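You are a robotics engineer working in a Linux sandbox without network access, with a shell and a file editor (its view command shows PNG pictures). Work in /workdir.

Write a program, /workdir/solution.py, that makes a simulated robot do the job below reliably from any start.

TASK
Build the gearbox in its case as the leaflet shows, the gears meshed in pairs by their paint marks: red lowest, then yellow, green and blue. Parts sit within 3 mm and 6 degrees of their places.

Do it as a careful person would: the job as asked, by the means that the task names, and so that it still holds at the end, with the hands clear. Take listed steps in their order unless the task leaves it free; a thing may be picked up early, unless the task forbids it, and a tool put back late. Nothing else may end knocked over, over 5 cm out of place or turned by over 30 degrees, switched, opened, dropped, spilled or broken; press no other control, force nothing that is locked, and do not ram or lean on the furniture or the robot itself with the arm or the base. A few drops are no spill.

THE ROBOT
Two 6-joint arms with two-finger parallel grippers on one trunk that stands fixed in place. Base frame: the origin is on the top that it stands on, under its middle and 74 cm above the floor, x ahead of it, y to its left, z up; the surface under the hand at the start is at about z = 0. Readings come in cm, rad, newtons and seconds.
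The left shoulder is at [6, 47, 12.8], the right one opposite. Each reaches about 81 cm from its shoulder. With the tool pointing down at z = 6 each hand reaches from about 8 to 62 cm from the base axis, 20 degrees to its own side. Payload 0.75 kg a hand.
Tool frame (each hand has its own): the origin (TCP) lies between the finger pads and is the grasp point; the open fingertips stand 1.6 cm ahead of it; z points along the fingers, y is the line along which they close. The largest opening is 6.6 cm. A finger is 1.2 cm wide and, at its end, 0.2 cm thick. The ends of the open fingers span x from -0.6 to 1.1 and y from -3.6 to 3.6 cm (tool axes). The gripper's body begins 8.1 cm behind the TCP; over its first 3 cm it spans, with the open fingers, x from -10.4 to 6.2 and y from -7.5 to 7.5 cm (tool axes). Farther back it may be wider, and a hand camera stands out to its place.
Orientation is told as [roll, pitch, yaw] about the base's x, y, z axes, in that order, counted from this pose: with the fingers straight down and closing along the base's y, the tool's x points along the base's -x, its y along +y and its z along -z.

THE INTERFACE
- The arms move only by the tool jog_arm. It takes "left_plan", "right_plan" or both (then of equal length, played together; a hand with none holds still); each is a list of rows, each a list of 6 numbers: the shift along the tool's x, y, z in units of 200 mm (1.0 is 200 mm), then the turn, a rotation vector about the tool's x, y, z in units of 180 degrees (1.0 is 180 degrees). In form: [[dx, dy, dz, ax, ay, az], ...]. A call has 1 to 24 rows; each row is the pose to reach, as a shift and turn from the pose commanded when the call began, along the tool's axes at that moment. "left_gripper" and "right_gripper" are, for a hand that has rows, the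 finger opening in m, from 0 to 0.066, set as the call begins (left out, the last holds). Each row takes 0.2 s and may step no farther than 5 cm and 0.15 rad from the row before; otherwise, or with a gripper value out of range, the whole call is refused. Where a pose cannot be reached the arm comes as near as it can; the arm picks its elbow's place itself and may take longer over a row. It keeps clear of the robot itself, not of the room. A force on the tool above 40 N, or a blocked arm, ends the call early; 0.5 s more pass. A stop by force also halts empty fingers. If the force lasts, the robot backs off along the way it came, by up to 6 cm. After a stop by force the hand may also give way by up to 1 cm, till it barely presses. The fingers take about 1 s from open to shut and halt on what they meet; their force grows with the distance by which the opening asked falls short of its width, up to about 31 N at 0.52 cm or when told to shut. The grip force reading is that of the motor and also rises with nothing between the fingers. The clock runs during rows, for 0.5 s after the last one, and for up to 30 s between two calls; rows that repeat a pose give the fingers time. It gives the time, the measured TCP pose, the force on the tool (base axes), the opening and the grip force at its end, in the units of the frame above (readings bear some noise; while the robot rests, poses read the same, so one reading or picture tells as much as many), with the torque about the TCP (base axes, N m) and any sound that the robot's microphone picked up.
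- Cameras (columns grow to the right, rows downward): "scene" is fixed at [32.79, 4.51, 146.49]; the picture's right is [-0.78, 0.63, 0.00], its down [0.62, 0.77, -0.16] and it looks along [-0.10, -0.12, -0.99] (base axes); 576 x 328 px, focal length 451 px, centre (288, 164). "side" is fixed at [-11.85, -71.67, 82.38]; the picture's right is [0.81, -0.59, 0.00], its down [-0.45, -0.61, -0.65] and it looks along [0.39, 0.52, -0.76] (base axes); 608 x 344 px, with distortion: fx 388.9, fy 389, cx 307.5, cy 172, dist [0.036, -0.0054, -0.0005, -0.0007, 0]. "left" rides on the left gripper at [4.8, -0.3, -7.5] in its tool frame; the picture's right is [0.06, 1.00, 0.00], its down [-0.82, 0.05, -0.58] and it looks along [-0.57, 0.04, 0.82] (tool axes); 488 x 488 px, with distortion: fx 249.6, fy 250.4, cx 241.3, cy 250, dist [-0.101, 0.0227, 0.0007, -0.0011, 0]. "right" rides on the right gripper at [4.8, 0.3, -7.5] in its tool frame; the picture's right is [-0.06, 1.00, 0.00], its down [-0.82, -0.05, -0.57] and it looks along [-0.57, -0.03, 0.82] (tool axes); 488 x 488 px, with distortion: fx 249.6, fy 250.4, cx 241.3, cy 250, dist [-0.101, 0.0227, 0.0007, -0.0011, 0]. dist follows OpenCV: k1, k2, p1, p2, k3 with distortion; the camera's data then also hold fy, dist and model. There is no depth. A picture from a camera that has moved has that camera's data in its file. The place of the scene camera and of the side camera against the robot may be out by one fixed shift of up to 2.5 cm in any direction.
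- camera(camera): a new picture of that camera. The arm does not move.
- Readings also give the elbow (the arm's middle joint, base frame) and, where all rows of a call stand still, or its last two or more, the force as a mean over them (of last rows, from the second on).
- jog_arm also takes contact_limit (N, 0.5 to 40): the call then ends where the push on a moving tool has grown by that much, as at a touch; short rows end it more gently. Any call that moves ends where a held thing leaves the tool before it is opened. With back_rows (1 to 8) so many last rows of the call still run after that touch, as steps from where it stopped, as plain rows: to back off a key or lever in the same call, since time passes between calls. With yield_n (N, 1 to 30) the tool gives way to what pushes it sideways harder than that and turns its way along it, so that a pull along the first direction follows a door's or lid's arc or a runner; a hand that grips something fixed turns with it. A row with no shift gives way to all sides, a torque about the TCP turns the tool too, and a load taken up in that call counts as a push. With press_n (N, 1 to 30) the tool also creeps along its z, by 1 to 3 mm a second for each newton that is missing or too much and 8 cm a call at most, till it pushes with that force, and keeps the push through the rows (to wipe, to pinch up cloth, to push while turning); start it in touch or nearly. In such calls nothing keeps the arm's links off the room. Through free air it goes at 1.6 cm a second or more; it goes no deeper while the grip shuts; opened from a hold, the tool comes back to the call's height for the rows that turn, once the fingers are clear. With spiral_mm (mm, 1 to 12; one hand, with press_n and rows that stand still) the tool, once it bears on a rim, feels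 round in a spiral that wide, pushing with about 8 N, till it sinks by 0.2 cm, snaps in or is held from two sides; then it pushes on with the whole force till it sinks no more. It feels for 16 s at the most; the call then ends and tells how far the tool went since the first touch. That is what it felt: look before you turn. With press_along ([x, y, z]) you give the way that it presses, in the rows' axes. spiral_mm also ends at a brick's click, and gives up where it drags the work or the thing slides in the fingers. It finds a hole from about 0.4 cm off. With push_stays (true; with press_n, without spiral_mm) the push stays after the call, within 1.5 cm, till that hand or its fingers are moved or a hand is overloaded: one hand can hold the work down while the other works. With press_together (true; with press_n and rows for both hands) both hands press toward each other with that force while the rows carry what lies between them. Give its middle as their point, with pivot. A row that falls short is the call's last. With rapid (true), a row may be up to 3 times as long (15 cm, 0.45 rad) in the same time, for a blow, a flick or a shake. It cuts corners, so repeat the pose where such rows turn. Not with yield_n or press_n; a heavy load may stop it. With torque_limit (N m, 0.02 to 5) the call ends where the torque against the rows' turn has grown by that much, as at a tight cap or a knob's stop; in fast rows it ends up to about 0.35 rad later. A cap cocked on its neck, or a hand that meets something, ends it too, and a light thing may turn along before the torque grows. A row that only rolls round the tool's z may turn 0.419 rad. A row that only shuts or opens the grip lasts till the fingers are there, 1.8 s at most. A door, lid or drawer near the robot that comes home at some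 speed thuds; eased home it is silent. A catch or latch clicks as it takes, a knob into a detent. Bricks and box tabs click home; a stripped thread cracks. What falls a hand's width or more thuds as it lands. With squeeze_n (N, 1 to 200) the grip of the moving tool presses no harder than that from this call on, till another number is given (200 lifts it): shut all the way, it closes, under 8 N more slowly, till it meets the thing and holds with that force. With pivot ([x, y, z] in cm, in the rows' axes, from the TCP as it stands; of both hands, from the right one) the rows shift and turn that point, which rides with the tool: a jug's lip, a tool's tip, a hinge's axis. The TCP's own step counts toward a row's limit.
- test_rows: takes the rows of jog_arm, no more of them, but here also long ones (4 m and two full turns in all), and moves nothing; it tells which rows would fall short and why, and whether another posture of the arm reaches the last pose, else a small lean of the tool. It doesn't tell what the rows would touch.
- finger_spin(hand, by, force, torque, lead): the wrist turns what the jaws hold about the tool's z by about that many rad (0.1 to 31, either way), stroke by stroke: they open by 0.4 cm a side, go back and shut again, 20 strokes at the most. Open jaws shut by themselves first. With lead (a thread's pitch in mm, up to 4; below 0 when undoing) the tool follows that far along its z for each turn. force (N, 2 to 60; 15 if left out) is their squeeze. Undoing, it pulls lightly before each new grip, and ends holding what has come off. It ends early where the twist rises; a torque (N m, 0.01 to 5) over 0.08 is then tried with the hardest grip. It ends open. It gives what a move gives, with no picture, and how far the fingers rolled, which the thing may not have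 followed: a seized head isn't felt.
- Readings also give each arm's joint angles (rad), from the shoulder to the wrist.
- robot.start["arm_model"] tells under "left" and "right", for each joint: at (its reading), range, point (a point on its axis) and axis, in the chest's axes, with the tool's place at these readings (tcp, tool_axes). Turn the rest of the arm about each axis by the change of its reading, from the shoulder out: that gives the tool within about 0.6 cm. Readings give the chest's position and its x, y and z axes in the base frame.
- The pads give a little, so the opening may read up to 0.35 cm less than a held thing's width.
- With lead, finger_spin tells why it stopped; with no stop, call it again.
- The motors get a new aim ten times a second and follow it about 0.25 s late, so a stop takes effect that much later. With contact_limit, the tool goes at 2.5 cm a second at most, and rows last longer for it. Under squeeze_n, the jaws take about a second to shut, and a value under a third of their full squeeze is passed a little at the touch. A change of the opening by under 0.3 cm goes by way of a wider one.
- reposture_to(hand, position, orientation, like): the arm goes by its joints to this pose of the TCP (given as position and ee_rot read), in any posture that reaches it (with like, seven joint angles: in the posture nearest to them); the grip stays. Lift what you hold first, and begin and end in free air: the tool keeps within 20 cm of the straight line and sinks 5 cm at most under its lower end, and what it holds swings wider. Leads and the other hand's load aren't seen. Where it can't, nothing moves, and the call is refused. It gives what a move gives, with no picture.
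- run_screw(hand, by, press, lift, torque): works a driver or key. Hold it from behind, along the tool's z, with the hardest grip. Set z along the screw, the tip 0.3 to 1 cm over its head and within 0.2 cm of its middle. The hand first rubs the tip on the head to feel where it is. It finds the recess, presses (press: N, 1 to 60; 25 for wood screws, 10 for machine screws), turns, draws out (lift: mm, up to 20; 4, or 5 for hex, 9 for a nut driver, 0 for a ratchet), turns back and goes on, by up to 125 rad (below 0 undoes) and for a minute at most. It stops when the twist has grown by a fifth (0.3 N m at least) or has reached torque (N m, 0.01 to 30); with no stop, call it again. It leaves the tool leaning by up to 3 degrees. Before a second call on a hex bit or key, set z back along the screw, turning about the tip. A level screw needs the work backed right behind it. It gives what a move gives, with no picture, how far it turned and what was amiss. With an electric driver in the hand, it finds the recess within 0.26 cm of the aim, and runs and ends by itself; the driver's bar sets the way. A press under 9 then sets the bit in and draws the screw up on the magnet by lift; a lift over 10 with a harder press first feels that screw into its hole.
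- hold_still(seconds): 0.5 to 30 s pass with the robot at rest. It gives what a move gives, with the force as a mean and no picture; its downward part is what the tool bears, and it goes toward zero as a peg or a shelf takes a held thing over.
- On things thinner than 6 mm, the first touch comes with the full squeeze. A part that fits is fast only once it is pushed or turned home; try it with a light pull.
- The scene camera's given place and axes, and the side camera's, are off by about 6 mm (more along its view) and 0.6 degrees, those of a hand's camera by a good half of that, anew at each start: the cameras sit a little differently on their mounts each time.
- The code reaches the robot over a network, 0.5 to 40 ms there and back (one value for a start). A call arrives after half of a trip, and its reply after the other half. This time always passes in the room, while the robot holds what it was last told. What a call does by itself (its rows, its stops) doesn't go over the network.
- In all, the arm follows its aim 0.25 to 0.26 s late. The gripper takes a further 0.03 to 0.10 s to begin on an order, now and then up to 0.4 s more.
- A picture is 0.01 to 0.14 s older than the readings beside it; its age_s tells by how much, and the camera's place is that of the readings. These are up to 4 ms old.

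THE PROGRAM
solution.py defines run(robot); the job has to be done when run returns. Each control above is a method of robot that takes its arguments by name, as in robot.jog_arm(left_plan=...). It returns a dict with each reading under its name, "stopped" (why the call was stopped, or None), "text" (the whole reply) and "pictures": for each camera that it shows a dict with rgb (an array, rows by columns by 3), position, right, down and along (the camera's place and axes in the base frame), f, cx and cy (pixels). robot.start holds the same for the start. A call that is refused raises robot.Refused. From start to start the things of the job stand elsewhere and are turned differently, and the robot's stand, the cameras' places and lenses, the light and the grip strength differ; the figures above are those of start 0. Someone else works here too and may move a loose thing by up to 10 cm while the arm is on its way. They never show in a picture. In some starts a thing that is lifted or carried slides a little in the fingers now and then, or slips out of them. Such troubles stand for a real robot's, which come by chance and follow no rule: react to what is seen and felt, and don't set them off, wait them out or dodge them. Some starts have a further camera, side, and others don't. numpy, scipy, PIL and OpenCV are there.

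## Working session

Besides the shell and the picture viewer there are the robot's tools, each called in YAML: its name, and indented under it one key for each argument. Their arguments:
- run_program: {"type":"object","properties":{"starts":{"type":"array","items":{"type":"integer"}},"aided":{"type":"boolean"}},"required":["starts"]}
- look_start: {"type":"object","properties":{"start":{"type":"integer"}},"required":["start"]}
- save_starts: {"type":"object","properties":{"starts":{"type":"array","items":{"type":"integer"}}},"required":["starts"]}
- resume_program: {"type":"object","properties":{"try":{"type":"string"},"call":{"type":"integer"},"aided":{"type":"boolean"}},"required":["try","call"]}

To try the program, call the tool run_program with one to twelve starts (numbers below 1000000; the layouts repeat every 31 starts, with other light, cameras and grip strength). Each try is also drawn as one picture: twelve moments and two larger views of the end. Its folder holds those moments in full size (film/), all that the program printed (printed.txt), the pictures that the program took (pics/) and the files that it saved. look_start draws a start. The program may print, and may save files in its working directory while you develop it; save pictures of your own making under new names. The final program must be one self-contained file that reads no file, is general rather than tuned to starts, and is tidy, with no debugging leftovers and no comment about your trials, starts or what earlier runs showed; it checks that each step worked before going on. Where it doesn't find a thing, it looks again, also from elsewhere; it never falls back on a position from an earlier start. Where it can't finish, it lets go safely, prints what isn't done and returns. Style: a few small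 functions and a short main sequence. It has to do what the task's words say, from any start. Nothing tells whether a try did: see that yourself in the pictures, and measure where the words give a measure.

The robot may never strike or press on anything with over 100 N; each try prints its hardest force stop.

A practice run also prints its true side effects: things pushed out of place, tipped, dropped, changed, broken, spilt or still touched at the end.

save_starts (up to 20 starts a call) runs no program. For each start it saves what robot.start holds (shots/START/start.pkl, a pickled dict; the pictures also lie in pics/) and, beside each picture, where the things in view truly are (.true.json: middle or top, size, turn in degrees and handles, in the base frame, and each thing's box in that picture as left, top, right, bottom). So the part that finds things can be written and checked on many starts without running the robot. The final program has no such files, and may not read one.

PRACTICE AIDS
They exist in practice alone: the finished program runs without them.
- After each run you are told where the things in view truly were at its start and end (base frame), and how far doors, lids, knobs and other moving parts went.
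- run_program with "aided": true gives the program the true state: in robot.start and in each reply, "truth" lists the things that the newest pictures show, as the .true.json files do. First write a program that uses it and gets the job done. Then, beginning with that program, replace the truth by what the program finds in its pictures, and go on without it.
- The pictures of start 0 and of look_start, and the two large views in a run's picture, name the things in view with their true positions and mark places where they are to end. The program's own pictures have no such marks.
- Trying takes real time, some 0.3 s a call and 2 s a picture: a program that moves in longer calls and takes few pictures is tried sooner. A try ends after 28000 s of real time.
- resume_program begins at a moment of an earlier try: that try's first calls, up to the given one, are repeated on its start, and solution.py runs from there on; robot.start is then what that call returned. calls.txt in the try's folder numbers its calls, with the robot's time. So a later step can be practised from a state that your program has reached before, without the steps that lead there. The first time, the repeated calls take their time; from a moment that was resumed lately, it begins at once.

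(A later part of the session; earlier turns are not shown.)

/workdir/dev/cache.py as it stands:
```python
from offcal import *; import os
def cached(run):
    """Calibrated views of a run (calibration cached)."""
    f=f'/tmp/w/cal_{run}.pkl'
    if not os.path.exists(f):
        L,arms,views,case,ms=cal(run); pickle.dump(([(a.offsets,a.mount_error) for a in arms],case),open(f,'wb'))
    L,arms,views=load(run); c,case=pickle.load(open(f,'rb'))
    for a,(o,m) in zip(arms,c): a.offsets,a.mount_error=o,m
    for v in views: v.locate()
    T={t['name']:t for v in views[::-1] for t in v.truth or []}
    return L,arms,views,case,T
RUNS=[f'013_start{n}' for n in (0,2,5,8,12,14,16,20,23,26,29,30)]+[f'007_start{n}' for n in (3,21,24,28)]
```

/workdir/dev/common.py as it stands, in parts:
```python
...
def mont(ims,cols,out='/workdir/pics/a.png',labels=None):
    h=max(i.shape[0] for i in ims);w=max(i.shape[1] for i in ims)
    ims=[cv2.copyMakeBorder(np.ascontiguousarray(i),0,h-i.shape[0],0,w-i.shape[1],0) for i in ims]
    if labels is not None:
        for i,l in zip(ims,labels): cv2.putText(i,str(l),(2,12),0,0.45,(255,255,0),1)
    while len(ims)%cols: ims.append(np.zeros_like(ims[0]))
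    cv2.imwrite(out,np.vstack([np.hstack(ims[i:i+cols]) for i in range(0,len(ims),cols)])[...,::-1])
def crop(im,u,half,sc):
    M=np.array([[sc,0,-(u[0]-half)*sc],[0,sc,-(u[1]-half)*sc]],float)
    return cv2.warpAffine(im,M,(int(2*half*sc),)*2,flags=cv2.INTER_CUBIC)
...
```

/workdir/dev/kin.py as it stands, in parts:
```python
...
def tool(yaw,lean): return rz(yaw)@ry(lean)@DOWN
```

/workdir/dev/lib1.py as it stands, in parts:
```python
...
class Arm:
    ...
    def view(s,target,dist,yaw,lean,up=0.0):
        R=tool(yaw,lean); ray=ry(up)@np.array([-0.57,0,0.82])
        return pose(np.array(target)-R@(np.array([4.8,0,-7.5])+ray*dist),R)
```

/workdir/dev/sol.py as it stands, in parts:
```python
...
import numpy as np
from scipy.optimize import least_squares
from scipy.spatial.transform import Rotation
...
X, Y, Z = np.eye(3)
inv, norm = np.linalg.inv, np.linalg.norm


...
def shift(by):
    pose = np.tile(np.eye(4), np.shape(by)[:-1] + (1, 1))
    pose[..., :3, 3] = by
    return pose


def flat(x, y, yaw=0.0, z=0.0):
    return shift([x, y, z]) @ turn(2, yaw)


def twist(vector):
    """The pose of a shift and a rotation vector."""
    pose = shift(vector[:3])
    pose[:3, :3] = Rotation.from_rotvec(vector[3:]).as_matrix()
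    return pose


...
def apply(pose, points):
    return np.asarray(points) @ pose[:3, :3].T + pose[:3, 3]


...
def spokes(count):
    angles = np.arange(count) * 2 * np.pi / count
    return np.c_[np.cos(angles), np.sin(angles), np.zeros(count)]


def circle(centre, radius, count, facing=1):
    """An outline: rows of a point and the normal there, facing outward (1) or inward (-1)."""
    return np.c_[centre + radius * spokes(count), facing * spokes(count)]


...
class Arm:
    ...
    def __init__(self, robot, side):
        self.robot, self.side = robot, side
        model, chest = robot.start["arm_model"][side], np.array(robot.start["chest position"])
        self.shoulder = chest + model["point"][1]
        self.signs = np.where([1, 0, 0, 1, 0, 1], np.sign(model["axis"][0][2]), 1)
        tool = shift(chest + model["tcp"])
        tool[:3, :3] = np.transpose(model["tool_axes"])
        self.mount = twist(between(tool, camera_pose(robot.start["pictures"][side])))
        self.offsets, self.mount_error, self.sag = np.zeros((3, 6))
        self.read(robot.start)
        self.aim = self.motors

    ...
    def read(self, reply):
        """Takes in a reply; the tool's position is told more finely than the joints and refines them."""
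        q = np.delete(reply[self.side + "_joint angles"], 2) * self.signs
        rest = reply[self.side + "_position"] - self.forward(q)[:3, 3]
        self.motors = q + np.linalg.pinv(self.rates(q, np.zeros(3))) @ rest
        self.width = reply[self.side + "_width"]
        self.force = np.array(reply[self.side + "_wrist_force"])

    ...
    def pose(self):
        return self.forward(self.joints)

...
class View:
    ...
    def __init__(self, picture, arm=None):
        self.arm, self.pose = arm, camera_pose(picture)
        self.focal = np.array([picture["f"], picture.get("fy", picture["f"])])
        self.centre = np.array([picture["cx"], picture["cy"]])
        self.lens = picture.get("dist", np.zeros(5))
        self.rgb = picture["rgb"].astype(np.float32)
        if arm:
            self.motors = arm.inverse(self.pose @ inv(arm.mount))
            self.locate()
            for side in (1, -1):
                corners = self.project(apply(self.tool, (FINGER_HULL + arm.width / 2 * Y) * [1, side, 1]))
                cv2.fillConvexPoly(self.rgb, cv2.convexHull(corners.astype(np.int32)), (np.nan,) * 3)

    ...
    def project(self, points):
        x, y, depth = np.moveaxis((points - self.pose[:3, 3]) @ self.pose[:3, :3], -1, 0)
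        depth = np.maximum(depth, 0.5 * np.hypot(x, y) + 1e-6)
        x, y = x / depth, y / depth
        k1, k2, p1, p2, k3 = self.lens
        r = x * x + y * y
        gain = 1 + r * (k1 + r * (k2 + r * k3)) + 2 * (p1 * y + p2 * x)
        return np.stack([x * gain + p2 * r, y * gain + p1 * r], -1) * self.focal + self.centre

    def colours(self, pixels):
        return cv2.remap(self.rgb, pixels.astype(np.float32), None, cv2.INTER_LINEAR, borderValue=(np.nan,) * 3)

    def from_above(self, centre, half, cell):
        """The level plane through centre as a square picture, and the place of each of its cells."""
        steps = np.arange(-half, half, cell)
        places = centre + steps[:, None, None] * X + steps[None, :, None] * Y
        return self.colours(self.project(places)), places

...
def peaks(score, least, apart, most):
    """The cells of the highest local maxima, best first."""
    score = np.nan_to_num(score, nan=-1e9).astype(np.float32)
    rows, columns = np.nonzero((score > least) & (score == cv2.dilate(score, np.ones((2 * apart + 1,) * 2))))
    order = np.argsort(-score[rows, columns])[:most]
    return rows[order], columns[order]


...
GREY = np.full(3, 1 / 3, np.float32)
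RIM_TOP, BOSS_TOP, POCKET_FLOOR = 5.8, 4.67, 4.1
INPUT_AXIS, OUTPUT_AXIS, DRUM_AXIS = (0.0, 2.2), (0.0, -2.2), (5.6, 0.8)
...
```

View /workdir/pics/a.png

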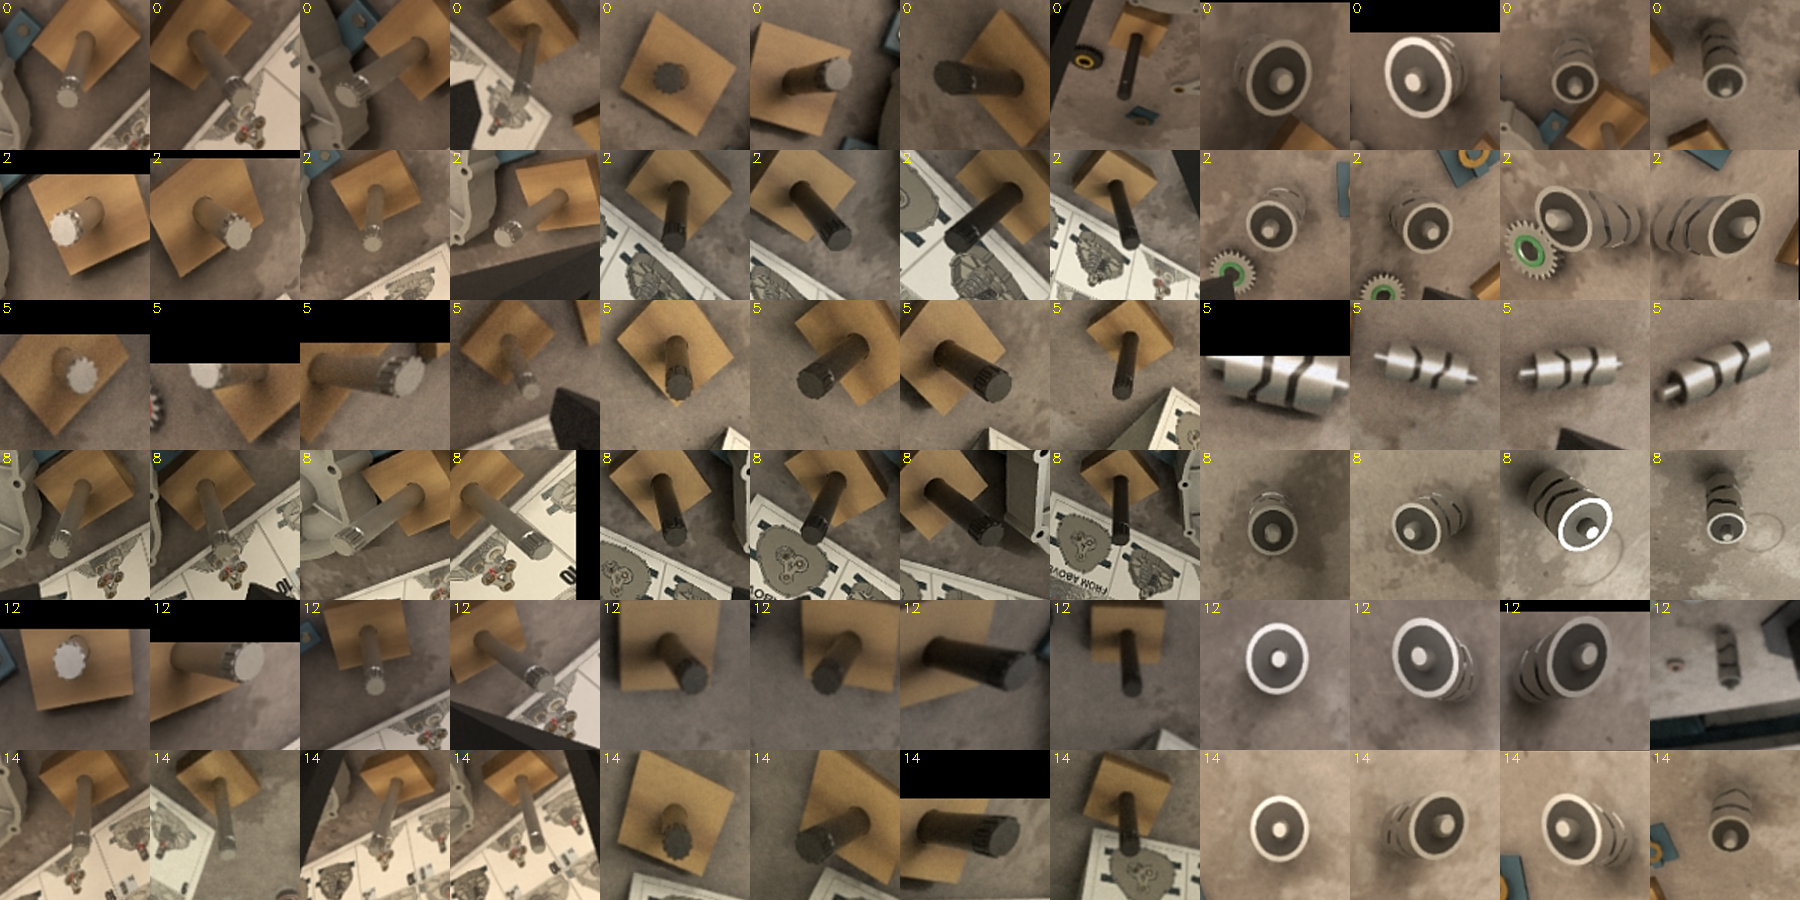

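```bash
cd /workdir/dev; cat > t.py <<'E'
from cache import *
ims=[];lab=[]
def top(v,pose,half=5,cell=0.025):
    s=np.arange(-half,half,cell); P=S.apply(pose,s[None,:,None]*S.X-s[:,None,None]*S.Y)
    im=np.nan_to_num(v.colours(v.project(P))); im=np.clip(im*150/np.percentile(im,85),0,255).astype(np.uint8)
    for k in range(-half,half+1):
        for j in range(-half,half+1): cv2.circle(im,(int((k+half)/cell),int((j+half)/cell)),2 if k==j==0 else 1,(0,255,255),-1)
    return im
for r in ('013_start8','013_start29','007_start21'):
    L,arms,views,case,T=cached(r)
    for name,z in (('bearing plate',0.9),('output shaft',3),('large shaft washer',1.5),('selector drum',8.6),('blue marked output gear',1.4)):
        c=np.array(T[name]['centre']); c[2]=z
        vs=[v for v in views if np.isfinite(v.colours(v.project(c+3.5*S.spokes(8)[None]))).all()]
        v=min(vs,key=lambda v:np.linalg.norm((v.pose[:3,3]-c)*[2.5,2.5,1]))
        ims.append(top(v,S.flat(*c[:2],np.radians(T[name]['yaw']),z),cell=0.027)); lab.append(name)
mont(ims,5,labels=lab)
E
python3 t.py; grep -h -o '"name": "\(shaft block\|washer rest\|drum[a-z ]*\)", "centre": [^}]*' ../shots/*/pics/*.true.json | cut -c1-130 | sort | awk 'NR%3==1' | head
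```

```text
"name": "shaft block", "centre": [50.3, 0.3, 1.5], "size": [7.0, 6.0, 3.0], "yaw": -67.0, "tilt": 0, "foot_top_z": [0.0, 3.0], "bo
"name": "shaft block", "centre": [50.3, 0.3, 1.5], "size": [7.0, 6.0, 3.0], "yaw": -67.0, "tilt": 0, "foot_top_z": [0.0, 3.0], "bo
```

View /workdir/pics/a.png

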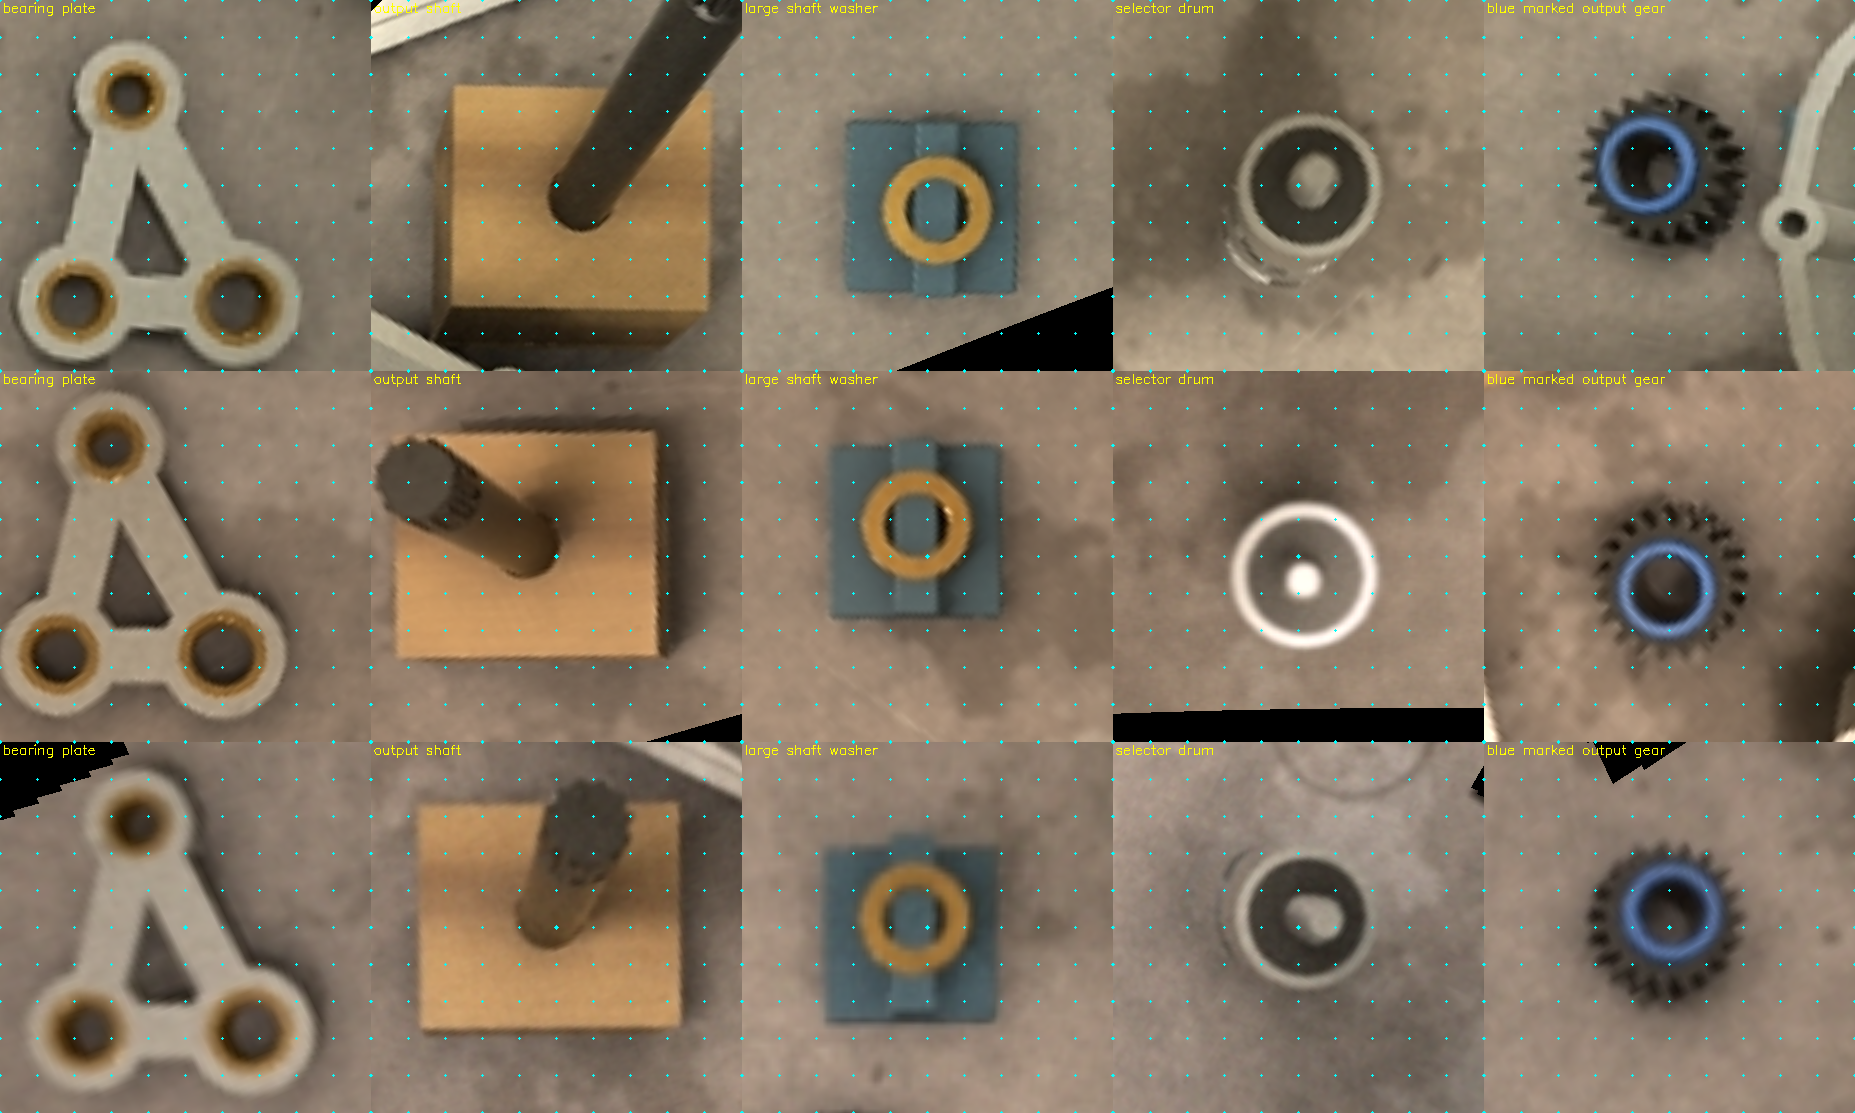

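```bash
cd /workdir/dev; python3 - <<'E'
s=open('src/10_geometry.py').read()
s=s.replace('''    pose = shift(vector[:3])
    pose[:3, :3] = Rotation.from_rotvec(vector[3:]).as_matrix()''','''    pose = shift(vector[..., :3])
    pose[..., :3, :3] = Rotation.from_rotvec(vector[..., 3:]).as_matrix()''')
s=s.replace("return np.asarray(points) @ pose[:3, :3].T + pose[:3, 3]","""moved = np.atleast_2d(points) @ np.swapaxes(pose[..., :3, :3], -1, -2) + pose[..., None, :3, 3]
    return moved[..., 0, :] if np.ndim(points) == 1 else moved""")
s=s.replace("import least_squares","import least_squares, linear_sum_assignment")
s=s.replace("inv, norm = np.linalg.inv, np.linalg.norm","inv, norm = np.linalg.inv, np.linalg.norm\nchance = np.random.default_rng(0)")
open('src/10_geometry.py','w').write(s)
s=open('src/20_arm.py').read()
s=s.replace("        self.read(robot.start)\n","        self.white = np.ones(3, np.float32)\n        self.read(robot.start)\n")
open('src/20_arm.py','w').write(s)
s=open('cache.py').read()
s=s.replace("    T={t['name']","    for a in arms: a.white=S.white_of([v for v in views if v.arm is a and v.tag=='case'],case)\n    T={t['name']")
open('cache.py','w').write(s)
E
cat >> src/40_case.py <<'E'

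def white_of(views, case):
    """The colour that the case's grey floor has in these views."""
    floor = apply(case, 5.5 * spokes(60) + 2.5 * Z)[None]
    return np.nanmedian([view.colours(view.project(floor)) for view in views], (0, 1, 2))

E
cat > src/45_faces.py <<'E'

# ---------------------------------------------------------------- recognising things

HUES = {"red": 0.1, "yellow": 0.68, "green": 2.35, "blue": -2.6}


@dataclass(eq=False)
class Face:
    """How a thing looks: points on it and how strongly each shows a tint (from -1 to 1)."""
    tint: str
    points: np.ndarray
    values: np.ndarray
    weight: float = 1.0

    def strength(self, view, points):
        """The tint as seen at these places: a hue, brightness, or sameness with the face's own colour."""
        rgb = view.colours(view.project(points)) / view.arm.white
        if self.tint == "light":
            return np.log(rgb @ GREY + 0.15) / 2
        if self.tint == "plain":
            rgb = np.log(rgb + 0.15)
            rgb -= rgb[:, self.values > 0.9].mean(1, keepdims=True)
            return 0.5 * np.exp(-8 * norm(2 * rgb - rgb.mean(-1, keepdims=True), axis=-1))
        phases = np.float32(np.arange(3) * 2 * np.pi / 3 - HUES[self.tint])
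        return np.maximum(rgb @ np.cos(phases) - 1.5 * np.abs(rgb @ np.sin(phases)), 0)

    def likeness(self, view, poses):
        """For each pose, the correlation between this face and the picture."""
        seen = self.strength(view, apply(poses, self.points))
        seen = np.nan_to_num(seen - np.nansum(seen, 1, keepdims=True) / (np.isfinite(seen).sum(1, keepdims=True) + 1e-6))
        values = self.values - self.values.mean()
        return seen @ values / norm(values) / np.sqrt(np.sum(seen ** 2 + FAINT ** 2, 1))

    def candidates(self, view, centre, half):
        """The places round centre where the picture resembles this level face."""
        cell = 0.16
        places = square(np.r_[centre[:2], centre[2] + self.points[0, 2]], half, cell)
        seen = np.nan_to_num(self.strength(view, places))
        bins = (np.arange(-32, 34) - 0.5) * cell
        values = self.values - self.values.mean()
        even, signed = (np.histogram2d(*self.points[:, :2].T, bins, weights=w)[0] / len(values) for w in (None, values))
        spread = np.sqrt(cv2.filter2D(seen ** 2, -1, even) - cv2.filter2D(seen, -1, even) ** 2 + FAINT ** 2)
        return places[peaks(cv2.filter2D(seen, -1, signed) / values.std() / spread, 0.4, 8, 8)] - self.points[0, 2] * Z


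FAINT = 0.04


def square(centre, half, cell):
    steps = np.arange(-half, half, cell)
    return centre + steps[:, None, None] * X + steps[None, :, None] * Y


def scatter(inner, outer, z, count=240):
    """Points strewn evenly between two radii, with their radii and bearings."""
    radii, angles = np.linspace(max(inner, 0), outer, count), np.arange(count) * np.pi * (3 - 5 ** 0.5)
    return np.c_[radii * np.cos(angles), radii * np.sin(angles), np.full(count, z)], radii, angles


def ring(tint, inner, outer, z, margin=0.3, centre=(0, 0), sign=1, weight=1.0):
    points, radii, _ = scatter(inner - margin, outer + margin, z)
    return Face(tint, points + [*centre, 0], sign * np.clip(np.minimum(radii - inner, outer - radii) * 4 / margin, -1, 1), weight)


def slab(tint, length, width, z, inner, outer, weight=1.0):
    points = scatter(inner, outer, z)[0]
    return Face(tint, points, np.clip(np.min([length / 2, width / 2] - np.abs(points[:, :2]), 1) * 6, -1, 1), weight)


def teeth(radius, count, z):
    points, _, angles = scatter(radius - 0.4, radius - 0.15, z)
    return Face("light", points, np.cos(count * angles), 0.5)


def best_pose(views, faces, pose, spread, tries=100):
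    """Narrows down on the pose, within a spread of shifts and turns, at which the faces fit best."""
    def score(moves):
        poses = pose @ twist(moves)
        return sum(face.weight * face.likeness(view, poses) for face in faces for view in views)

    moves = chance.uniform(-1, 1, (3 * tries, 6)) * spread
    for share in (0.2, 0.1, 0.05, 0.025, 0.012):
        best = moves[np.argsort(-score(moves))[:5]]
        moves = np.vstack([best, np.repeat(best, tries // 5, 0) + chance.normal(0, share, (tries, 6)) * spread])
    scores = score(moves) / len(views) / sum(face.weight for face in faces)
    return scores.max(), pose @ twist(moves[scores.argmax()])

E
cat src/*.py > sol.py
cat > t.py <<'E'
from cache import *; import time
from sol import ring,slab,teeth
F={'small ball bearing':ring('red',1.07,1.41,1.1),'large ball bearing':ring('red',1.175,1.67,1.1),'small shaft washer':ring('yellow',.73,1.365,1.6),'large shaft washer':ring('yellow',.84,1.45,1.6),
'selector drum':ring('light',1.55,1.9,8.6,0.4),'input shaft':ring('yellow',-9,3.7,3,1.2),'output shaft':ring('yellow',-9,3.7,3,1.2),'bearing plate':ring('yellow',.78,1.07,.9)}
for c in S.HUES: F[f'{c} marked input gear']=ring(c,.78,1.25,1.6);F[f'{c} marked output gear']=ring(c,.96,1.25,1.65)
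for r in RUNS[int(sys.argv[1]):12:2]:
    L,arms,views,case,T=cached(r); t=time.time(); out=[]
    for n,f in F.items():
        P=np.vstack([f.candidates(v,v.tool[:3,3]*[1,1,0],22) for v in views if v.tag=='survey'])
        d=np.linalg.norm(P[:,:2]-T[n]['centre'][:2],axis=1)<(5 if 'plate' in n else 1.8)
        out.append(f'{d.sum()}/{len(d)}')
    print(r,round(time.time()-t),*out)
E
export OMP_NUM_THREADS=1; (python3 t.py 0 & python3 t.py 1; wait)
```

```text
013_start0 11 8/13 2/2 5/23 3/19 6/11 7/26 5/26 10/19 7/10 3/15 6/24 4/17 7/11 4/11 3/21 6/8
013_start5 10 4/12 3/3 7/33 6/25 0/7 7/26 5/26 10/21 6/12 5/13 5/33 5/23 7/15 8/15 3/22 4/7
013_start12 8 5/15 7/8 5/28 7/24 3/10 5/26 4/26 6/11 7/13 5/16 5/28 5/20 6/11 5/10 3/24 7/10
013_start16 8 7/15 7/7 5/25 5/21 0/6 6/22 4/22 4/13 7/13 5/19 6/25 5/18 4/9 5/9 5/24 6/11
013_start23 8 3/13 5/7 7/28 4/21 2/10 5/23 6/23 8/14 6/10 4/13 5/27 5/20 5/10 4/9 4/24 6/10
013_start29 9 5/12 6/7 7/28 3/26 6/12 3/28 6/28 7/18 7/11 4/15 7/28 6/24 5/12 7/12 6/22 4/10
013_start2 10 2/10 6/6 4/26 7/24 5/11 8/27 6/27 4/9 6/12 5/13 5/25 7/22 6/11 5/11 3/27 9/12
013_start8 10 3/13 3/3 4/35 7/29 5/10 6/21 3/21 10/16 5/9 4/12 10/36 7/26 7/13 6/12 5/28 7/12
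013_start14 9 5/13 2/3 4/31 5/26 4/10 7/28 5/28 9/17 7/10 3/15 8/31 6/24 7/13 5/11 6/21 3/9
013_start20 10 2/13 5/5 4/30 6/20 2/9 6/21 4/21 10/16 8/13 5/14 5/28 5/19 5/11 5/10 6/24 4/9
013_start26 9 4/14 3/3 4/27 4/25 4/11 5/21 5/21 6/12 8/14 6/18 7/27 7/24 8/14 6/13 6/25 4/10
013_start30 8 3/8 5/5 5/30 6/25 5/9 6/27 4/27 9/18 6/9 2/10 6/30 6/21 6/9 3/9 3/20 6/9
```

```bash
cd /workdir/dev; cat > t.py <<'E'
from cache import *
ims=[];lab=[]
def top(v,pose,half=7,cell=0.055):
    s=np.arange(-half,half,cell); P=S.apply(pose,s[None,:,None]*S.X-s[:,None,None]*S.Y)[50:-50]
    im=np.nan_to_num(v.colours(v.project(P))).astype(np.uint8)
    for k in range(-half,half+1):
        for j in range(-half,half+1): cv2.circle(im,(int((k+half)/cell),int((j+half)/cell)-50),1 if k==j==0 else 0,(0,255,255),-1)
    return im
for r in ('013_start5','007_start24','013_start16','013_start20'):
    L,arms,views,case,T=cached(r); t=T['selector drum']; c=np.array(t['centre']); print(t)
    vs=[v for v in views if np.isfinite(v.colours(v.project(c+1*S.spokes(8)[None]))).all()]
    vs.sort(key=lambda v:np.linalg.norm(v.pose[:3,3]-c))
    for v in (vs*7)[:7]:
        ims.append(top(v,S.flat(*c[:2],np.radians(t['yaw']),1.9)) if c[2]<3 else crop(v.raw,v.project(c),42,3)[49:-50]); lab.append(str((v.pose[:3,3]-c).round()))
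mont(ims,7,labels=lab)
E
python3 t.py
```

```text
{'name': 'selector drum', 'centre': [49.4, 46.8, 1.9], 'size': [3.8, 3.8, 10.2], 'yaw': -6.0, 'tilt': 90, 'foot_top_z': [-0.8, 4.5]}
{'name': 'selector drum', 'centre': [67.2, 29.2, 1.9], 'size': [3.8, 3.8, 10.2], 'yaw': -106.0, 'tilt': 90, 'foot_top_z': [-0.4, 4.1]}
{'name': 'selector drum', 'centre': [66.7, 27.5, 5.1], 'size': [3.8, 3.8, 10.2], 'yaw': 59.0, 'tilt': 0, 'foot_top_z': [0.0, 10.2]}
{'name': 'selector drum', 'centre': [59.5, 26.0, 5.1], 'size': [3.8, 3.8, 10.2], 'yaw': 7.0, 'tilt': 0, 'foot_top_z': [0.0, 10.2]}
```

View /workdir/pics/a.png

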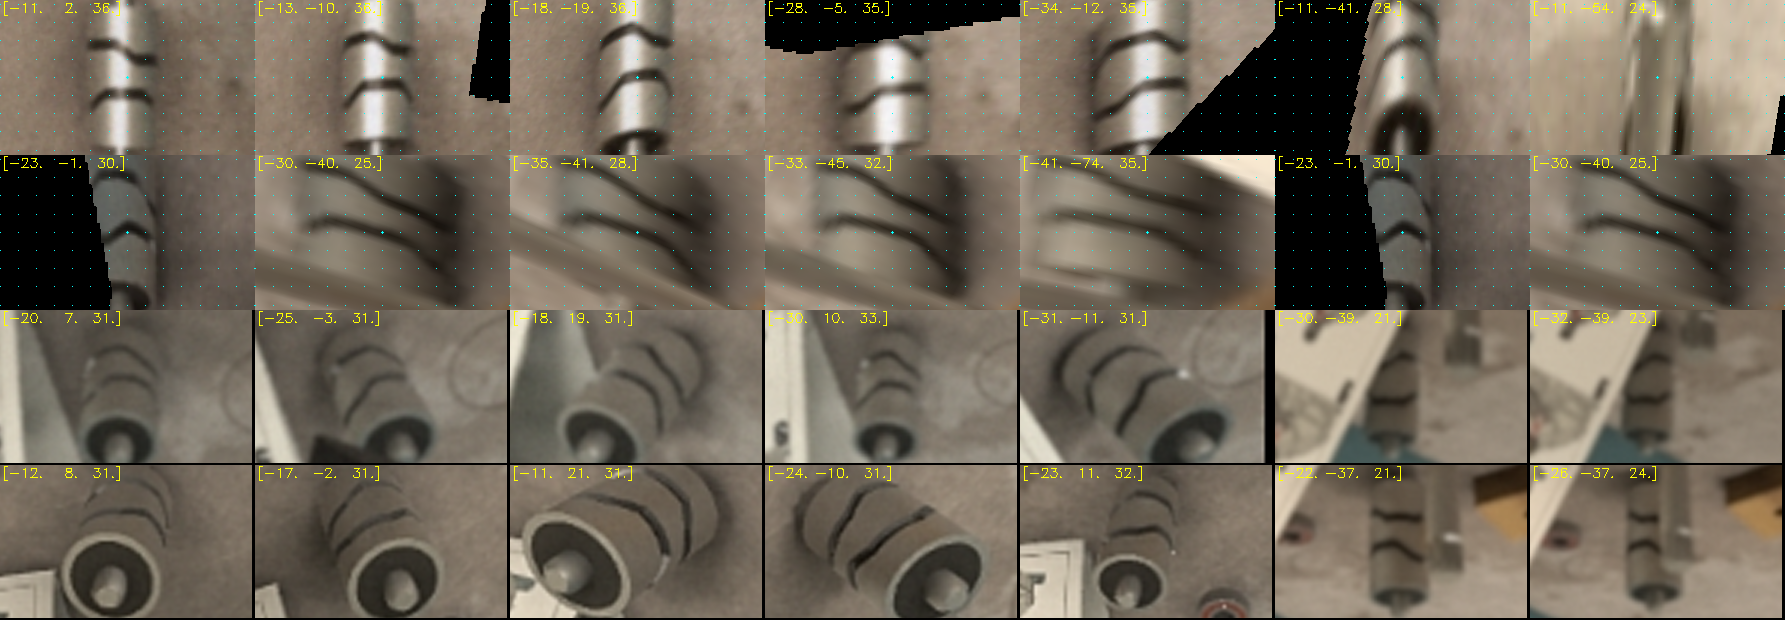

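```bash
cd /workdir/dev; cat > t.py <<'E'
from cache import *
from sol import ring
ims=[];acc=0;W=0
f=ring('light',0.6,1.55,8.6,0.35,sign=-1)
for r in ('013_start0','013_start2','013_start8','013_start14','013_start20','013_start30','013_start29'):
    L,arms,views,case,T=cached(r); t=T['selector drum']; c=np.array(t['centre'])
    for v in views:
        d=v.pose[:3,3]-c
        if not(0.45<np.hypot(*d[:2])/d[2]<1.3) or np.linalg.norm(d)>42: continue
        s,p=S.best_pose([v],[f],S.flat(*c[:2],np.radians(t['yaw'])),[1.2,1.2,0,0,0,0])
        if s<0.5: continue
        a,z=np.meshgrid(np.radians(np.arange(0,360,0.5)),np.arange(10,0,-0.02))
        n=np.stack([np.cos(a),np.sin(a),0*a],-1); P=S.apply(p,1.9*n+z[...,None]*S.Z)
        w=np.clip(n@p[:3,:3].T@d/np.hypot(*d[:2])-0.6,0,1); g=v.colours(v.project(P)).mean(-1); w[np.isnan(g)]=0
        if not (w>0).any(): continue
        acc=acc+np.nan_to_num(g)/np.median(g[w>0])*w; W=W+w
im=np.repeat(np.clip(acc/(W+1e-6)*150,0,255).astype(np.uint8)[...,None],3,2)
for k in range(11):
    for j in range(13): cv2.circle(im,(j*60,k*50),2,(0,255,255),-1)
mont([im],1)
E
python3 t.py
```

```text
(no output)
```

View /workdir/pics/a.png

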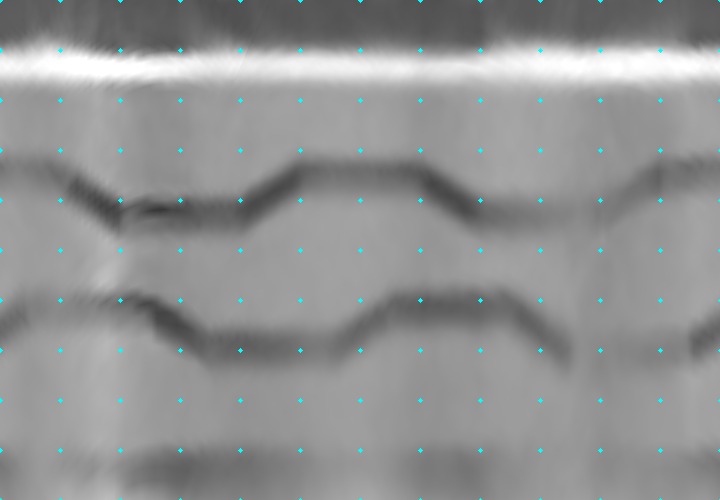

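```bash
cd /workdir/dev; cat > src/45_faces.py <<'E'

# ---------------------------------------------------------------- recognising things

HUES = {"red": 0.1, "yellow": 0.68, "green": 2.35, "blue": -2.6}
FAINT = 0.03


@dataclass(eq=False)
class Face:
    """How a thing looks: points on it, how strongly each shows a tint (-1 to 1), and which way each faces."""
    tint: str
    points: np.ndarray
    values: np.ndarray
    weight: float = 1.0
    normals: np.ndarray = None

    def strength(self, view, places):
        """The tint as seen at these places: a hue, lightness, or sameness with the face's own colour."""
        rgb = view.colours(view.project(places)) / view.arm.white
        if self.tint == "light":
            return np.log(rgb @ GREY + 0.15) / 2
        if self.tint == "plain":
            rgb = np.log(rgb + 0.15)
            rgb -= rgb[:, self.values > 0.9].mean(1, keepdims=True)
            return 0.5 * np.exp(-5 * norm(2 * rgb - rgb.mean(-1, keepdims=True), axis=-1))
        phases = np.float32(np.arange(3) * 2 * np.pi / 3 - HUES[self.tint])
        return np.maximum(rgb @ np.cos(phases) - 1.5 * np.abs(rgb @ np.sin(phases)), 0)

    def likeness(self, view, poses):
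        """For each pose, the correlation between this face and the picture."""
        seen = self.strength(view, apply(poses, self.points))
        if self.normals is not None:
            eyes = apply(inv(poses), view.pose[:3, 3])
            seen[eyes @ self.normals.T < 0.3 * norm(eyes, axis=1, keepdims=True)] = np.nan
        seen -= np.nansum(seen, 1, keepdims=True) / (np.isfinite(seen).sum(1, keepdims=True) + 1e-6)
        seen, values = np.nan_to_num(seen), self.values - self.values.mean()
        return seen @ values / norm(values) / np.sqrt(np.sum(seen ** 2 + FAINT ** 2, 1))

    def candidates(self, view, centre, half):
        """The places round centre where the picture resembles this level face."""
        cell, lift = 0.16, self.points[0, 2] * Z
        places = square(centre, half, cell)
        seen, values = np.nan_to_num(self.strength(view, places + lift)), self.values - self.values.mean()
        bins = (np.arange(-32, 34) - 0.5) * cell
        even, signed = (np.histogram2d(*self.points[:, :2].T, bins, weights=w)[0] / len(values) for w in (None, values))
        spread = np.sqrt(cv2.filter2D(seen ** 2, -1, even) - cv2.filter2D(seen, -1, even) ** 2 + FAINT ** 2)
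        return places[peaks(cv2.filter2D(seen, -1, signed) / values.std() / spread, 0.4, 8, 8)]


def scatter(inner, outer, z, count=200):
    """Points strewn evenly between two radii, with their radii and bearings."""
    radii, angles = np.linspace(max(inner, 0), outer, count), np.arange(count) * np.pi * (3 - 5 ** 0.5)
    return np.c_[radii * np.cos(angles), radii * np.sin(angles), np.broadcast_to(z, count)], radii, angles


def ring(tint, inner, outer, z, margin=0.3, centre=(0, 0), sign=1, weight=1.0):
    points, radii, _ = scatter(inner - margin, outer + margin, z)
    depth = np.minimum(radii - inner, outer - radii)
    return Face(tint, points + [*centre, 0], sign * np.clip(4 * depth / margin, -1, 1), weight)


def slab(tint, length, width, pose, margin, weight=1.0):
    points = scatter(0, np.hypot(length, width) / 2 + margin, 0, 800)[0]
    depth = np.min([length / 2, width / 2] - np.abs(points[:, :2]), 1)
    near = np.abs(depth) < margin
    return Face(tint, apply(pose, points[near]), np.clip(4 * depth[near] / margin, -1, 1), weight)


def teeth(radius, count, z):
    points, _, angles = scatter(radius - 0.4, radius - 0.15, z)
    return Face("light", points, np.cos(count * angles), 0.5)


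def drum_skin():
    """The drum's two dark wavy grooves, its dark upper end and its light lower end."""
    side, _, angles = scatter(1.9, 1.9, np.linspace(2.4, 7.2, 500), 500)
    grooves = [z + 0.42 * np.clip(2 * wave(2 * angles), -1, 1) for z, wave in ((3.46, np.sin), (6.12, np.cos))]
    values = np.clip(6 * (np.abs(side[:, 2] - grooves).min(0) - 0.27), -1, 1)
    ends = np.repeat([-1, 1], 30)
    return Face("light", np.vstack([side, *(scatter(0.9, 1.4, z, 30)[0] for z in (1.0, 8.6))]), np.r_[values, -ends],
                normals=np.vstack([side * [1, 1, 0] / 1.9, ends[:, None] * Z]))


def best_pose(views, faces, frame, spread, inner=np.eye(4), tries=100):
    """Narrows down on the shift and turn of a frame at which the faces of a thing in it fit best.

    Returns the likeness and the thing's pose.
    """
    def score(moves):
        poses = frame @ twist(moves) @ inner
        return sum(face.weight * face.likeness(view, poses) for face in faces for view in views)

    moves = chance.uniform(-1, 1, (3 * tries, 6)) * spread
    for share in (0.2, 0.1, 0.05, 0.025, 0.012):
        best = moves[np.argsort(-score(moves))[:5]]
        moves = np.vstack([best, np.repeat(best, tries // 5, 0) + chance.normal(0, share, (tries, 6)) * spread])
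    scores = score(moves) / len(views) / sum(face.weight for face in faces)
    return scores.max(), frame @ twist(moves[scores.argmax()]) @ inner

E
python3 - <<'E'
s=open('src/30_view.py').read()
s=s.replace('''        steps = np.arange(-half, half, cell)
        places = centre + steps[:, None, None] * X + steps[None, :, None] * Y
''','''        places = square(centre, half, cell)
''')
s=s.replace("x, y, depth = np.moveaxis((points - self.pose[:3, 3]) @ self.pose[:3, :3], -1, 0)","x, y, depth = np.moveaxis((points - self.pose[:3, 3]) @ self.pose[:3, :3], -1, 0).astype(np.float32, \"C\")")
s=s.replace('''        self.focal = np.array([picture["f"], picture.get("fy", picture["f"])])
        self.centre = np.array([picture["cx"], picture["cy"]])
        self.lens = picture.get("dist", np.zeros(5))''','''        self.focal = np.float32([picture["f"], picture.get("fy", picture["f"])])
        self.centre = np.float32([picture["cx"], picture["cy"]])
        self.lens = np.float32(picture.get("dist", np.zeros(5)))''')
s=s.replace("depth = np.maximum(depth, 0.5 * np.hypot(x, y) + 1e-6)","depth = np.maximum(depth, 0.5 * np.sqrt(x * x + y * y) + 1e-6)")
s=s.replace('''    def from_above(''','''    def shows(self, points):
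        """The share of these points that is in sight."""
        return np.isfinite(self.colours(self.project(points[None]))).mean()

    def from_above(''')
open('src/30_view.py','w').write(s)
s=open('src/10_geometry.py').read()
s=s.replace('''def circle(''','''def square(centre, half, cell):
    steps = np.arange(-half, half, cell)
    return centre + steps[:, None, None] * X + steps[None, :, None] * Y


def circle(''')
open('src/10_geometry.py','w').write(s)
E
cat > src/50_parts.py <<'E'

# ---------------------------------------------------------------- the parts

@dataclass(eq=False)
class Part:
    """A part. Its frame has the origin in the middle of its foot, and z up."""
    name: str
    axis: tuple         # where it belongs in the case
    radius: float       # where the fingers take it
    height: float
    pinch: float        # how far above its foot they take it
    entry: float        # the height of its foot where it meets its pocket or shaft
    seat: float         # the height of its foot when it is home
    faces: list
    period: float = 0   # the turn after which its faces look the same; 0 if they are round
    holder: "Holder" = None


@dataclass
class Holder:
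    """What a part is laid out on; its faces are in the part's frame."""
    lift: float
    radius: float
    top: float
    faces: list


BLOCK = Holder(0.4, 4.3, 3.0, [slab("yellow", 7, 6, shift(2.6 * Z), 0.9)])
BLOCK_BLOB = ring("yellow", -9, 3.7, 2.6, margin=1.2)
REST = Holder(1.4, 3.0, 0.3, [slab("blue", 4.6, 4.6, shift(-1.1 * Z), 0.6, 0.5), slab("plain", 1.15, 4.6, np.eye(4), 0.4, 0.0)])
PLATE_BORES = np.array([DRUM_AXIS, INPUT_AXIS, OUTPUT_AXIS]) - DRUM_AXIS


def bearing(name, axis, radius, seal):
    return Part(name + " ball bearing", axis, radius, 1.1, 0.95, BOSS_TOP, POCKET_FLOOR, [ring("red", *seal, 1.1)])


def shaft(name, axis, radius, length):
    return Part(name + " shaft", axis, radius, length, length - 2.5, 5.2, 1.8,
                [ring("plain", -1, radius - 0.04, length)], holder=BLOCK)


def gear(colour, level, on, count, paint, shade):
    radius = (count + 1.5) / 10
    faces = [ring(colour, paint, 1.25, 1.62), teeth(radius, count, 1.4)]
    return Part(f"{colour} marked {on.name.split()[0]} gear", on.axis, radius, 1.7, 0.8, on.seat + on.height,
                5.2 + 1.7 * level, faces, 2 * np.pi / count)


def washer(name, on, inner, outer):
    return Part(name + " shaft washer", on.axis, outer, 0.2, 0.2, on.seat + on.height, 12.0,
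                [ring("yellow", inner, outer, 0.15)], holder=REST)


BEARINGS = [bearing("small", INPUT_AXIS, 1.75, (1.07, 1.41)), bearing("large", OUTPUT_AXIS, 2.0, (1.175, 1.67))]
SHAFTS = [shaft("input", INPUT_AXIS, 0.75, 13.2), shaft("output", OUTPUT_AXIS, 0.85, 12.0)]
GEAR_PAIRS = [[gear(colour, level, SHAFTS[0], 16 + 3 * level, 0.78, 1), gear(colour, level, SHAFTS[1], 28 - 3 * level, 0.96, -1)]
              for level, colour in enumerate(HUES)]
WASHERS = [washer("small", SHAFTS[0], 0.75, 1.365), washer("large", SHAFTS[1], 0.85, 1.46)]
DRUM = Part("selector drum", DRUM_AXIS, 1.9, 10.2, 7.6, BOSS_TOP, 3.7, [ring("light", 0.6, 1.55, 8.6, 0.35, sign=-1)])
PLATE = Part("bearing plate", DRUM_AXIS, 1.42, 0.9, 0.65, 15.0, 12.2,
             [ring("yellow", outer - 0.36, outer, 0.8, centre=bore) for bore, outer in zip(PLATE_BORES, (0.92, 1.07, 1.17))], 2 * np.pi)
STEPS = [BEARINGS, SHAFTS, *GEAR_PAIRS, WASHERS, [DRUM], [PLATE]]
PARTS = sum(STEPS, [])

E
cat src/*.py > sol.py
cat > t.py <<'E'
from cache import *; import time
from sol import *
def seeds(views,part):
    face=BLOCK_BLOB if part.holder is BLOCK else part.faces[0]; lift=part.holder.lift if part.holder else 0
    P=np.vstack([face.candidates(v,np.r_[v.tool[:2,3],lift],24) for v in views]); out=[]
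    while len(P):
        near=norm(P-P[0],axis=1)<1.5; out.append(np.median(P[near],0)); P=P[~near]
    return out
def judge(views,part,p):
    faces=part.faces+(part.holder.faces if part.holder else []); period=np.pi if part.holder else part.period
    vs=sorted([v for v in views if v.shows(p+part.faces[0].points)>0.9],key=lambda v:norm((v.pose[:3,3]-p)*[1.5,1.5,1]))[:3]
    return [best_pose([v],faces,shift(p),[.5,.5,0,0,0,period/2],tries=40) for v in vs],vs,faces
for r in RUNS[int(sys.argv[1]):4:2]:
    L,arms,views,case,T=cached(r); t=time.time(); views=[v for v in views if v.tag=='survey']; out=''
    for part in PARTS:
        rows=[]
        for p in seeds(views,part):
            res,vs,faces=judge(views,part,p)
            if not res: continue
            n=min(T,key=lambda n:norm(p[:2]-T[n]['centre'][:2])); d=norm(p[:2]-T[n]['centre'][:2])
            n=''.join(w[0] for w in n.replace('marked ','').split()) if d<(4.5 if 'plate' in n else 2) else '?'
            rows.append((np.mean([s for s,_ in res]),n,np.mean([[f.likeness(v,q[None])[0] for f in faces] for v,(s,q) in zip(vs,res)],0)))
        out+=f"\n  {part.name[:18]:18s}"+' | '.join(f'{n} {s:.2f} '+(str((d*100).astype(int)) if len(d)>1 else '') for s,n,d in sorted(rows,key=lambda r:-r[0])[:3])
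    print(r,round(time.time()-t),out)
E
export OMP_NUM_THREADS=1; (python3 t.py 0 > /tmp/w/o0 & python3 t.py 1 > /tmp/w/o1; wait; cat /tmp/w/o0 /tmp/w/o1)
```

```text
013_start0 23 
  small ball bearingsbb 0.78  | rog 0.64  | rig 0.32 
  large ball bearinglbb 0.74  | sbb 0.36 
  input shaft       is 0.81 [86 76] | os 0.75 [80 69] | os 0.69 [64 73]
  output shaft      os 0.75 [78 72] | os 0.73 [78 68] | is 0.63 [56 69]
  red marked input grig 0.79 [82 71] | rog 0.54 [79  3]
  red marked output rog 0.69 [85 35] | rig 0.54 [80  2] | sbb 0.30 [43  3]
  yellow marked inpuyig 0.80 [83 72] | ssw 0.62 [90  3] | yog 0.53 [78  3]
  yellow marked outpyog 0.58 [79 14] | ssw 0.53 [76  5] | lsw 0.51 [75  2]
  green marked inputgig 0.82 [83 79] | gog 0.63 [71 46]
  green marked outpugig 0.80 [80 78] | gog 0.71 [84 44]
  blue marked input big 0.72 [71 72] | bog 0.51 [75  3] | ? 0.38 [55  2]
  blue marked outputbog 0.75 [86 54] | big 0.42 [62  0]
  small shaft washerssw 0.89 [94 77 14] | lsw 0.77 [82 67  9] | yog 0.60 [89  0  7]
  large shaft washerlsw 0.84 [92 67 10] | ssw 0.80 [81 76 23] | yog 0.60 [90  0  4]
  selector drum     sd 0.79  | ? 0.41  | ? 0.36 
  bearing plate     bp 0.56 [73 42 52] | bp 0.30 [55 33  1] | bp 0.16 [29 11  6]
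013_start5 21 
  small ball bearingsbb 0.85  | rog 0.66  | rig 0.46 
  large ball bearinglbb 0.92 
  input shaft       os 0.81 [92 70] | is 0.72 [82 62] | ? 0.66 [54 77]
  output shaft      os 0.84 [86 81] | ? 0.63 [43 82] | os 0.50 [51 48]
  red marked input grig 0.84 [87 76] | rog 0.53 [77  3]
  red marked output rog 0.69 [85 36] | rig 0.58 [85  1] | sbb 0.32 [46  3]
  yellow marked inpuyig 0.81 [87 67] | ssw 0.63 [91  5] | bp 0.56 [81  5]
  yellow marked outpyog 0.63 [80 27] | ssw 0.50 [74  2] | yig 0.49 [72  1]
  green marked inputgig 0.77 [79 73] | gog 0.61 [71 40]
  green marked outpugog 0.70 [84 40] | gig 0.69 [67 72]
  blue marked input big 0.71 [76 61] | bog 0.48 [70  2] | ? 0.36 [53  1]
  blue marked outputbog 0.60 [75 27] | big 0.46 [69  0]
  small shaft washerssw 0.91 [95 83 14] | lsw 0.76 [77 73  7] | yig 0.61 [89  3 -9]
  large shaft washerlsw 0.81 [84 74 -7] | ssw 0.80 [78 83  7] | yog 0.60 [89  0 10]
  selector drum     ? 0.42  | ? 0.41  | ? 0.34 
  bearing plate     bp 0.59 [86 63 28] | bp 0.28 [52 30  1] | bp 0.16 [27 10 10]
013_start2 29 
  small ball bearingsbb 0.94  | rog 0.61  | rig 0.42 
  large ball bearinglbb 0.93  | sbb 0.45 
  input shaft       is 0.81 [90 72] | os 0.77 [90 63] | ? 0.62 [47 76]
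  output shaft      os 0.83 [84 81] | is 0.71 [80 62] | ? 0.64 [47 80]
  red marked input grig 0.85 [87 80] | rog 0.54 [80  1] | sbb 0.20 [27  2]
  red marked output rog 0.72 [80 54] | rig 0.58 [87  0] | sbb 0.37 [54  1]
  yellow marked inpuyig 0.83 [86 76] | ssw 0.63 [92  4] | yog 0.55 [81  1]
  yellow marked outpyog 0.69 [85 36] | yig 0.54 [80  1] | ssw 0.53 [77  2]
  green marked inputgig 0.87 [88 84] | gog 0.65 [73 48]
  green marked outpugig 0.81 [80 83] | gog 0.73 [85 48]
  blue marked input big 0.71 [67 78] | bog 0.52 [76  3] | ? 0.40 [57  5]
  blue marked outputbog 0.77 [88 53] | big 0.44 [66  0]
  small shaft washerssw 0.90 [94 80 28] | lsw 0.80 [81 76  3] | yog 0.60 [89  0  8]
  large shaft washerlsw 0.88 [94 76  4] | ssw 0.79 [78 80 28] | yog 0.59 [88  0 10]
  selector drum     sd 0.77  | ? 0.41  | ? 0.36 
  bearing plate     bp 0.35 [42 21 40] | bp 0.28 [53 24  5] | bp 0.24 [46 25  0]
013_start8 23 
  small ball bearingsbb 0.95  | rog 0.65  | rig 0.51 
  large ball bearinglbb 0.91  | rig 0.15 
  input shaft       is 0.69 [65 72] | ? 0.67 [80 52] | ? 0.63 [50 75]
  output shaft      ? 0.64 [52 75] | is 0.56 [44 66] | ? 0.49 [54 42]
  red marked input grig 0.81 [83 76] | rog 0.54 [79  3]
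  red marked output rog 0.69 [85 35] | rig 0.58 [85  3] | sbb 0.32 [45  3]
  yellow marked inpuyig 0.86 [88 80] | ssw 0.64 [93  5] | bp 0.52 [76  4]
  yellow marked outpyog 0.69 [89 26] | yig 0.57 [85  1] | ssw 0.53 [78  2]
  green marked inputgig 0.86 [86 83] | gog 0.62 [68 50]
  green marked outpugig 0.87 [88 82] | gog 0.72 [83 49]
  blue marked input big 0.79 [80 76] | bog 0.50 [74  1] | ? 0.42 [58  8]
  blue marked outputbog 0.69 [87 32] | big 0.52 [77  0]
  small shaft washerssw 0.89 [94 78 14] | lsw 0.72 [71 72 41] | yig 0.58 [88 -1 -3]
  large shaft washerssw 0.78 [77 79 30] | lsw 0.76 [78 71 12] | yog 0.56 [83  0  4]
  selector drum     sd 0.57  | ? 0.40  | ? 0.39 
  bearing plate     bp 0.70 [74 73 63] | bp 0.30 [48 38  3] | bp 0.18 [33 15  3]
```

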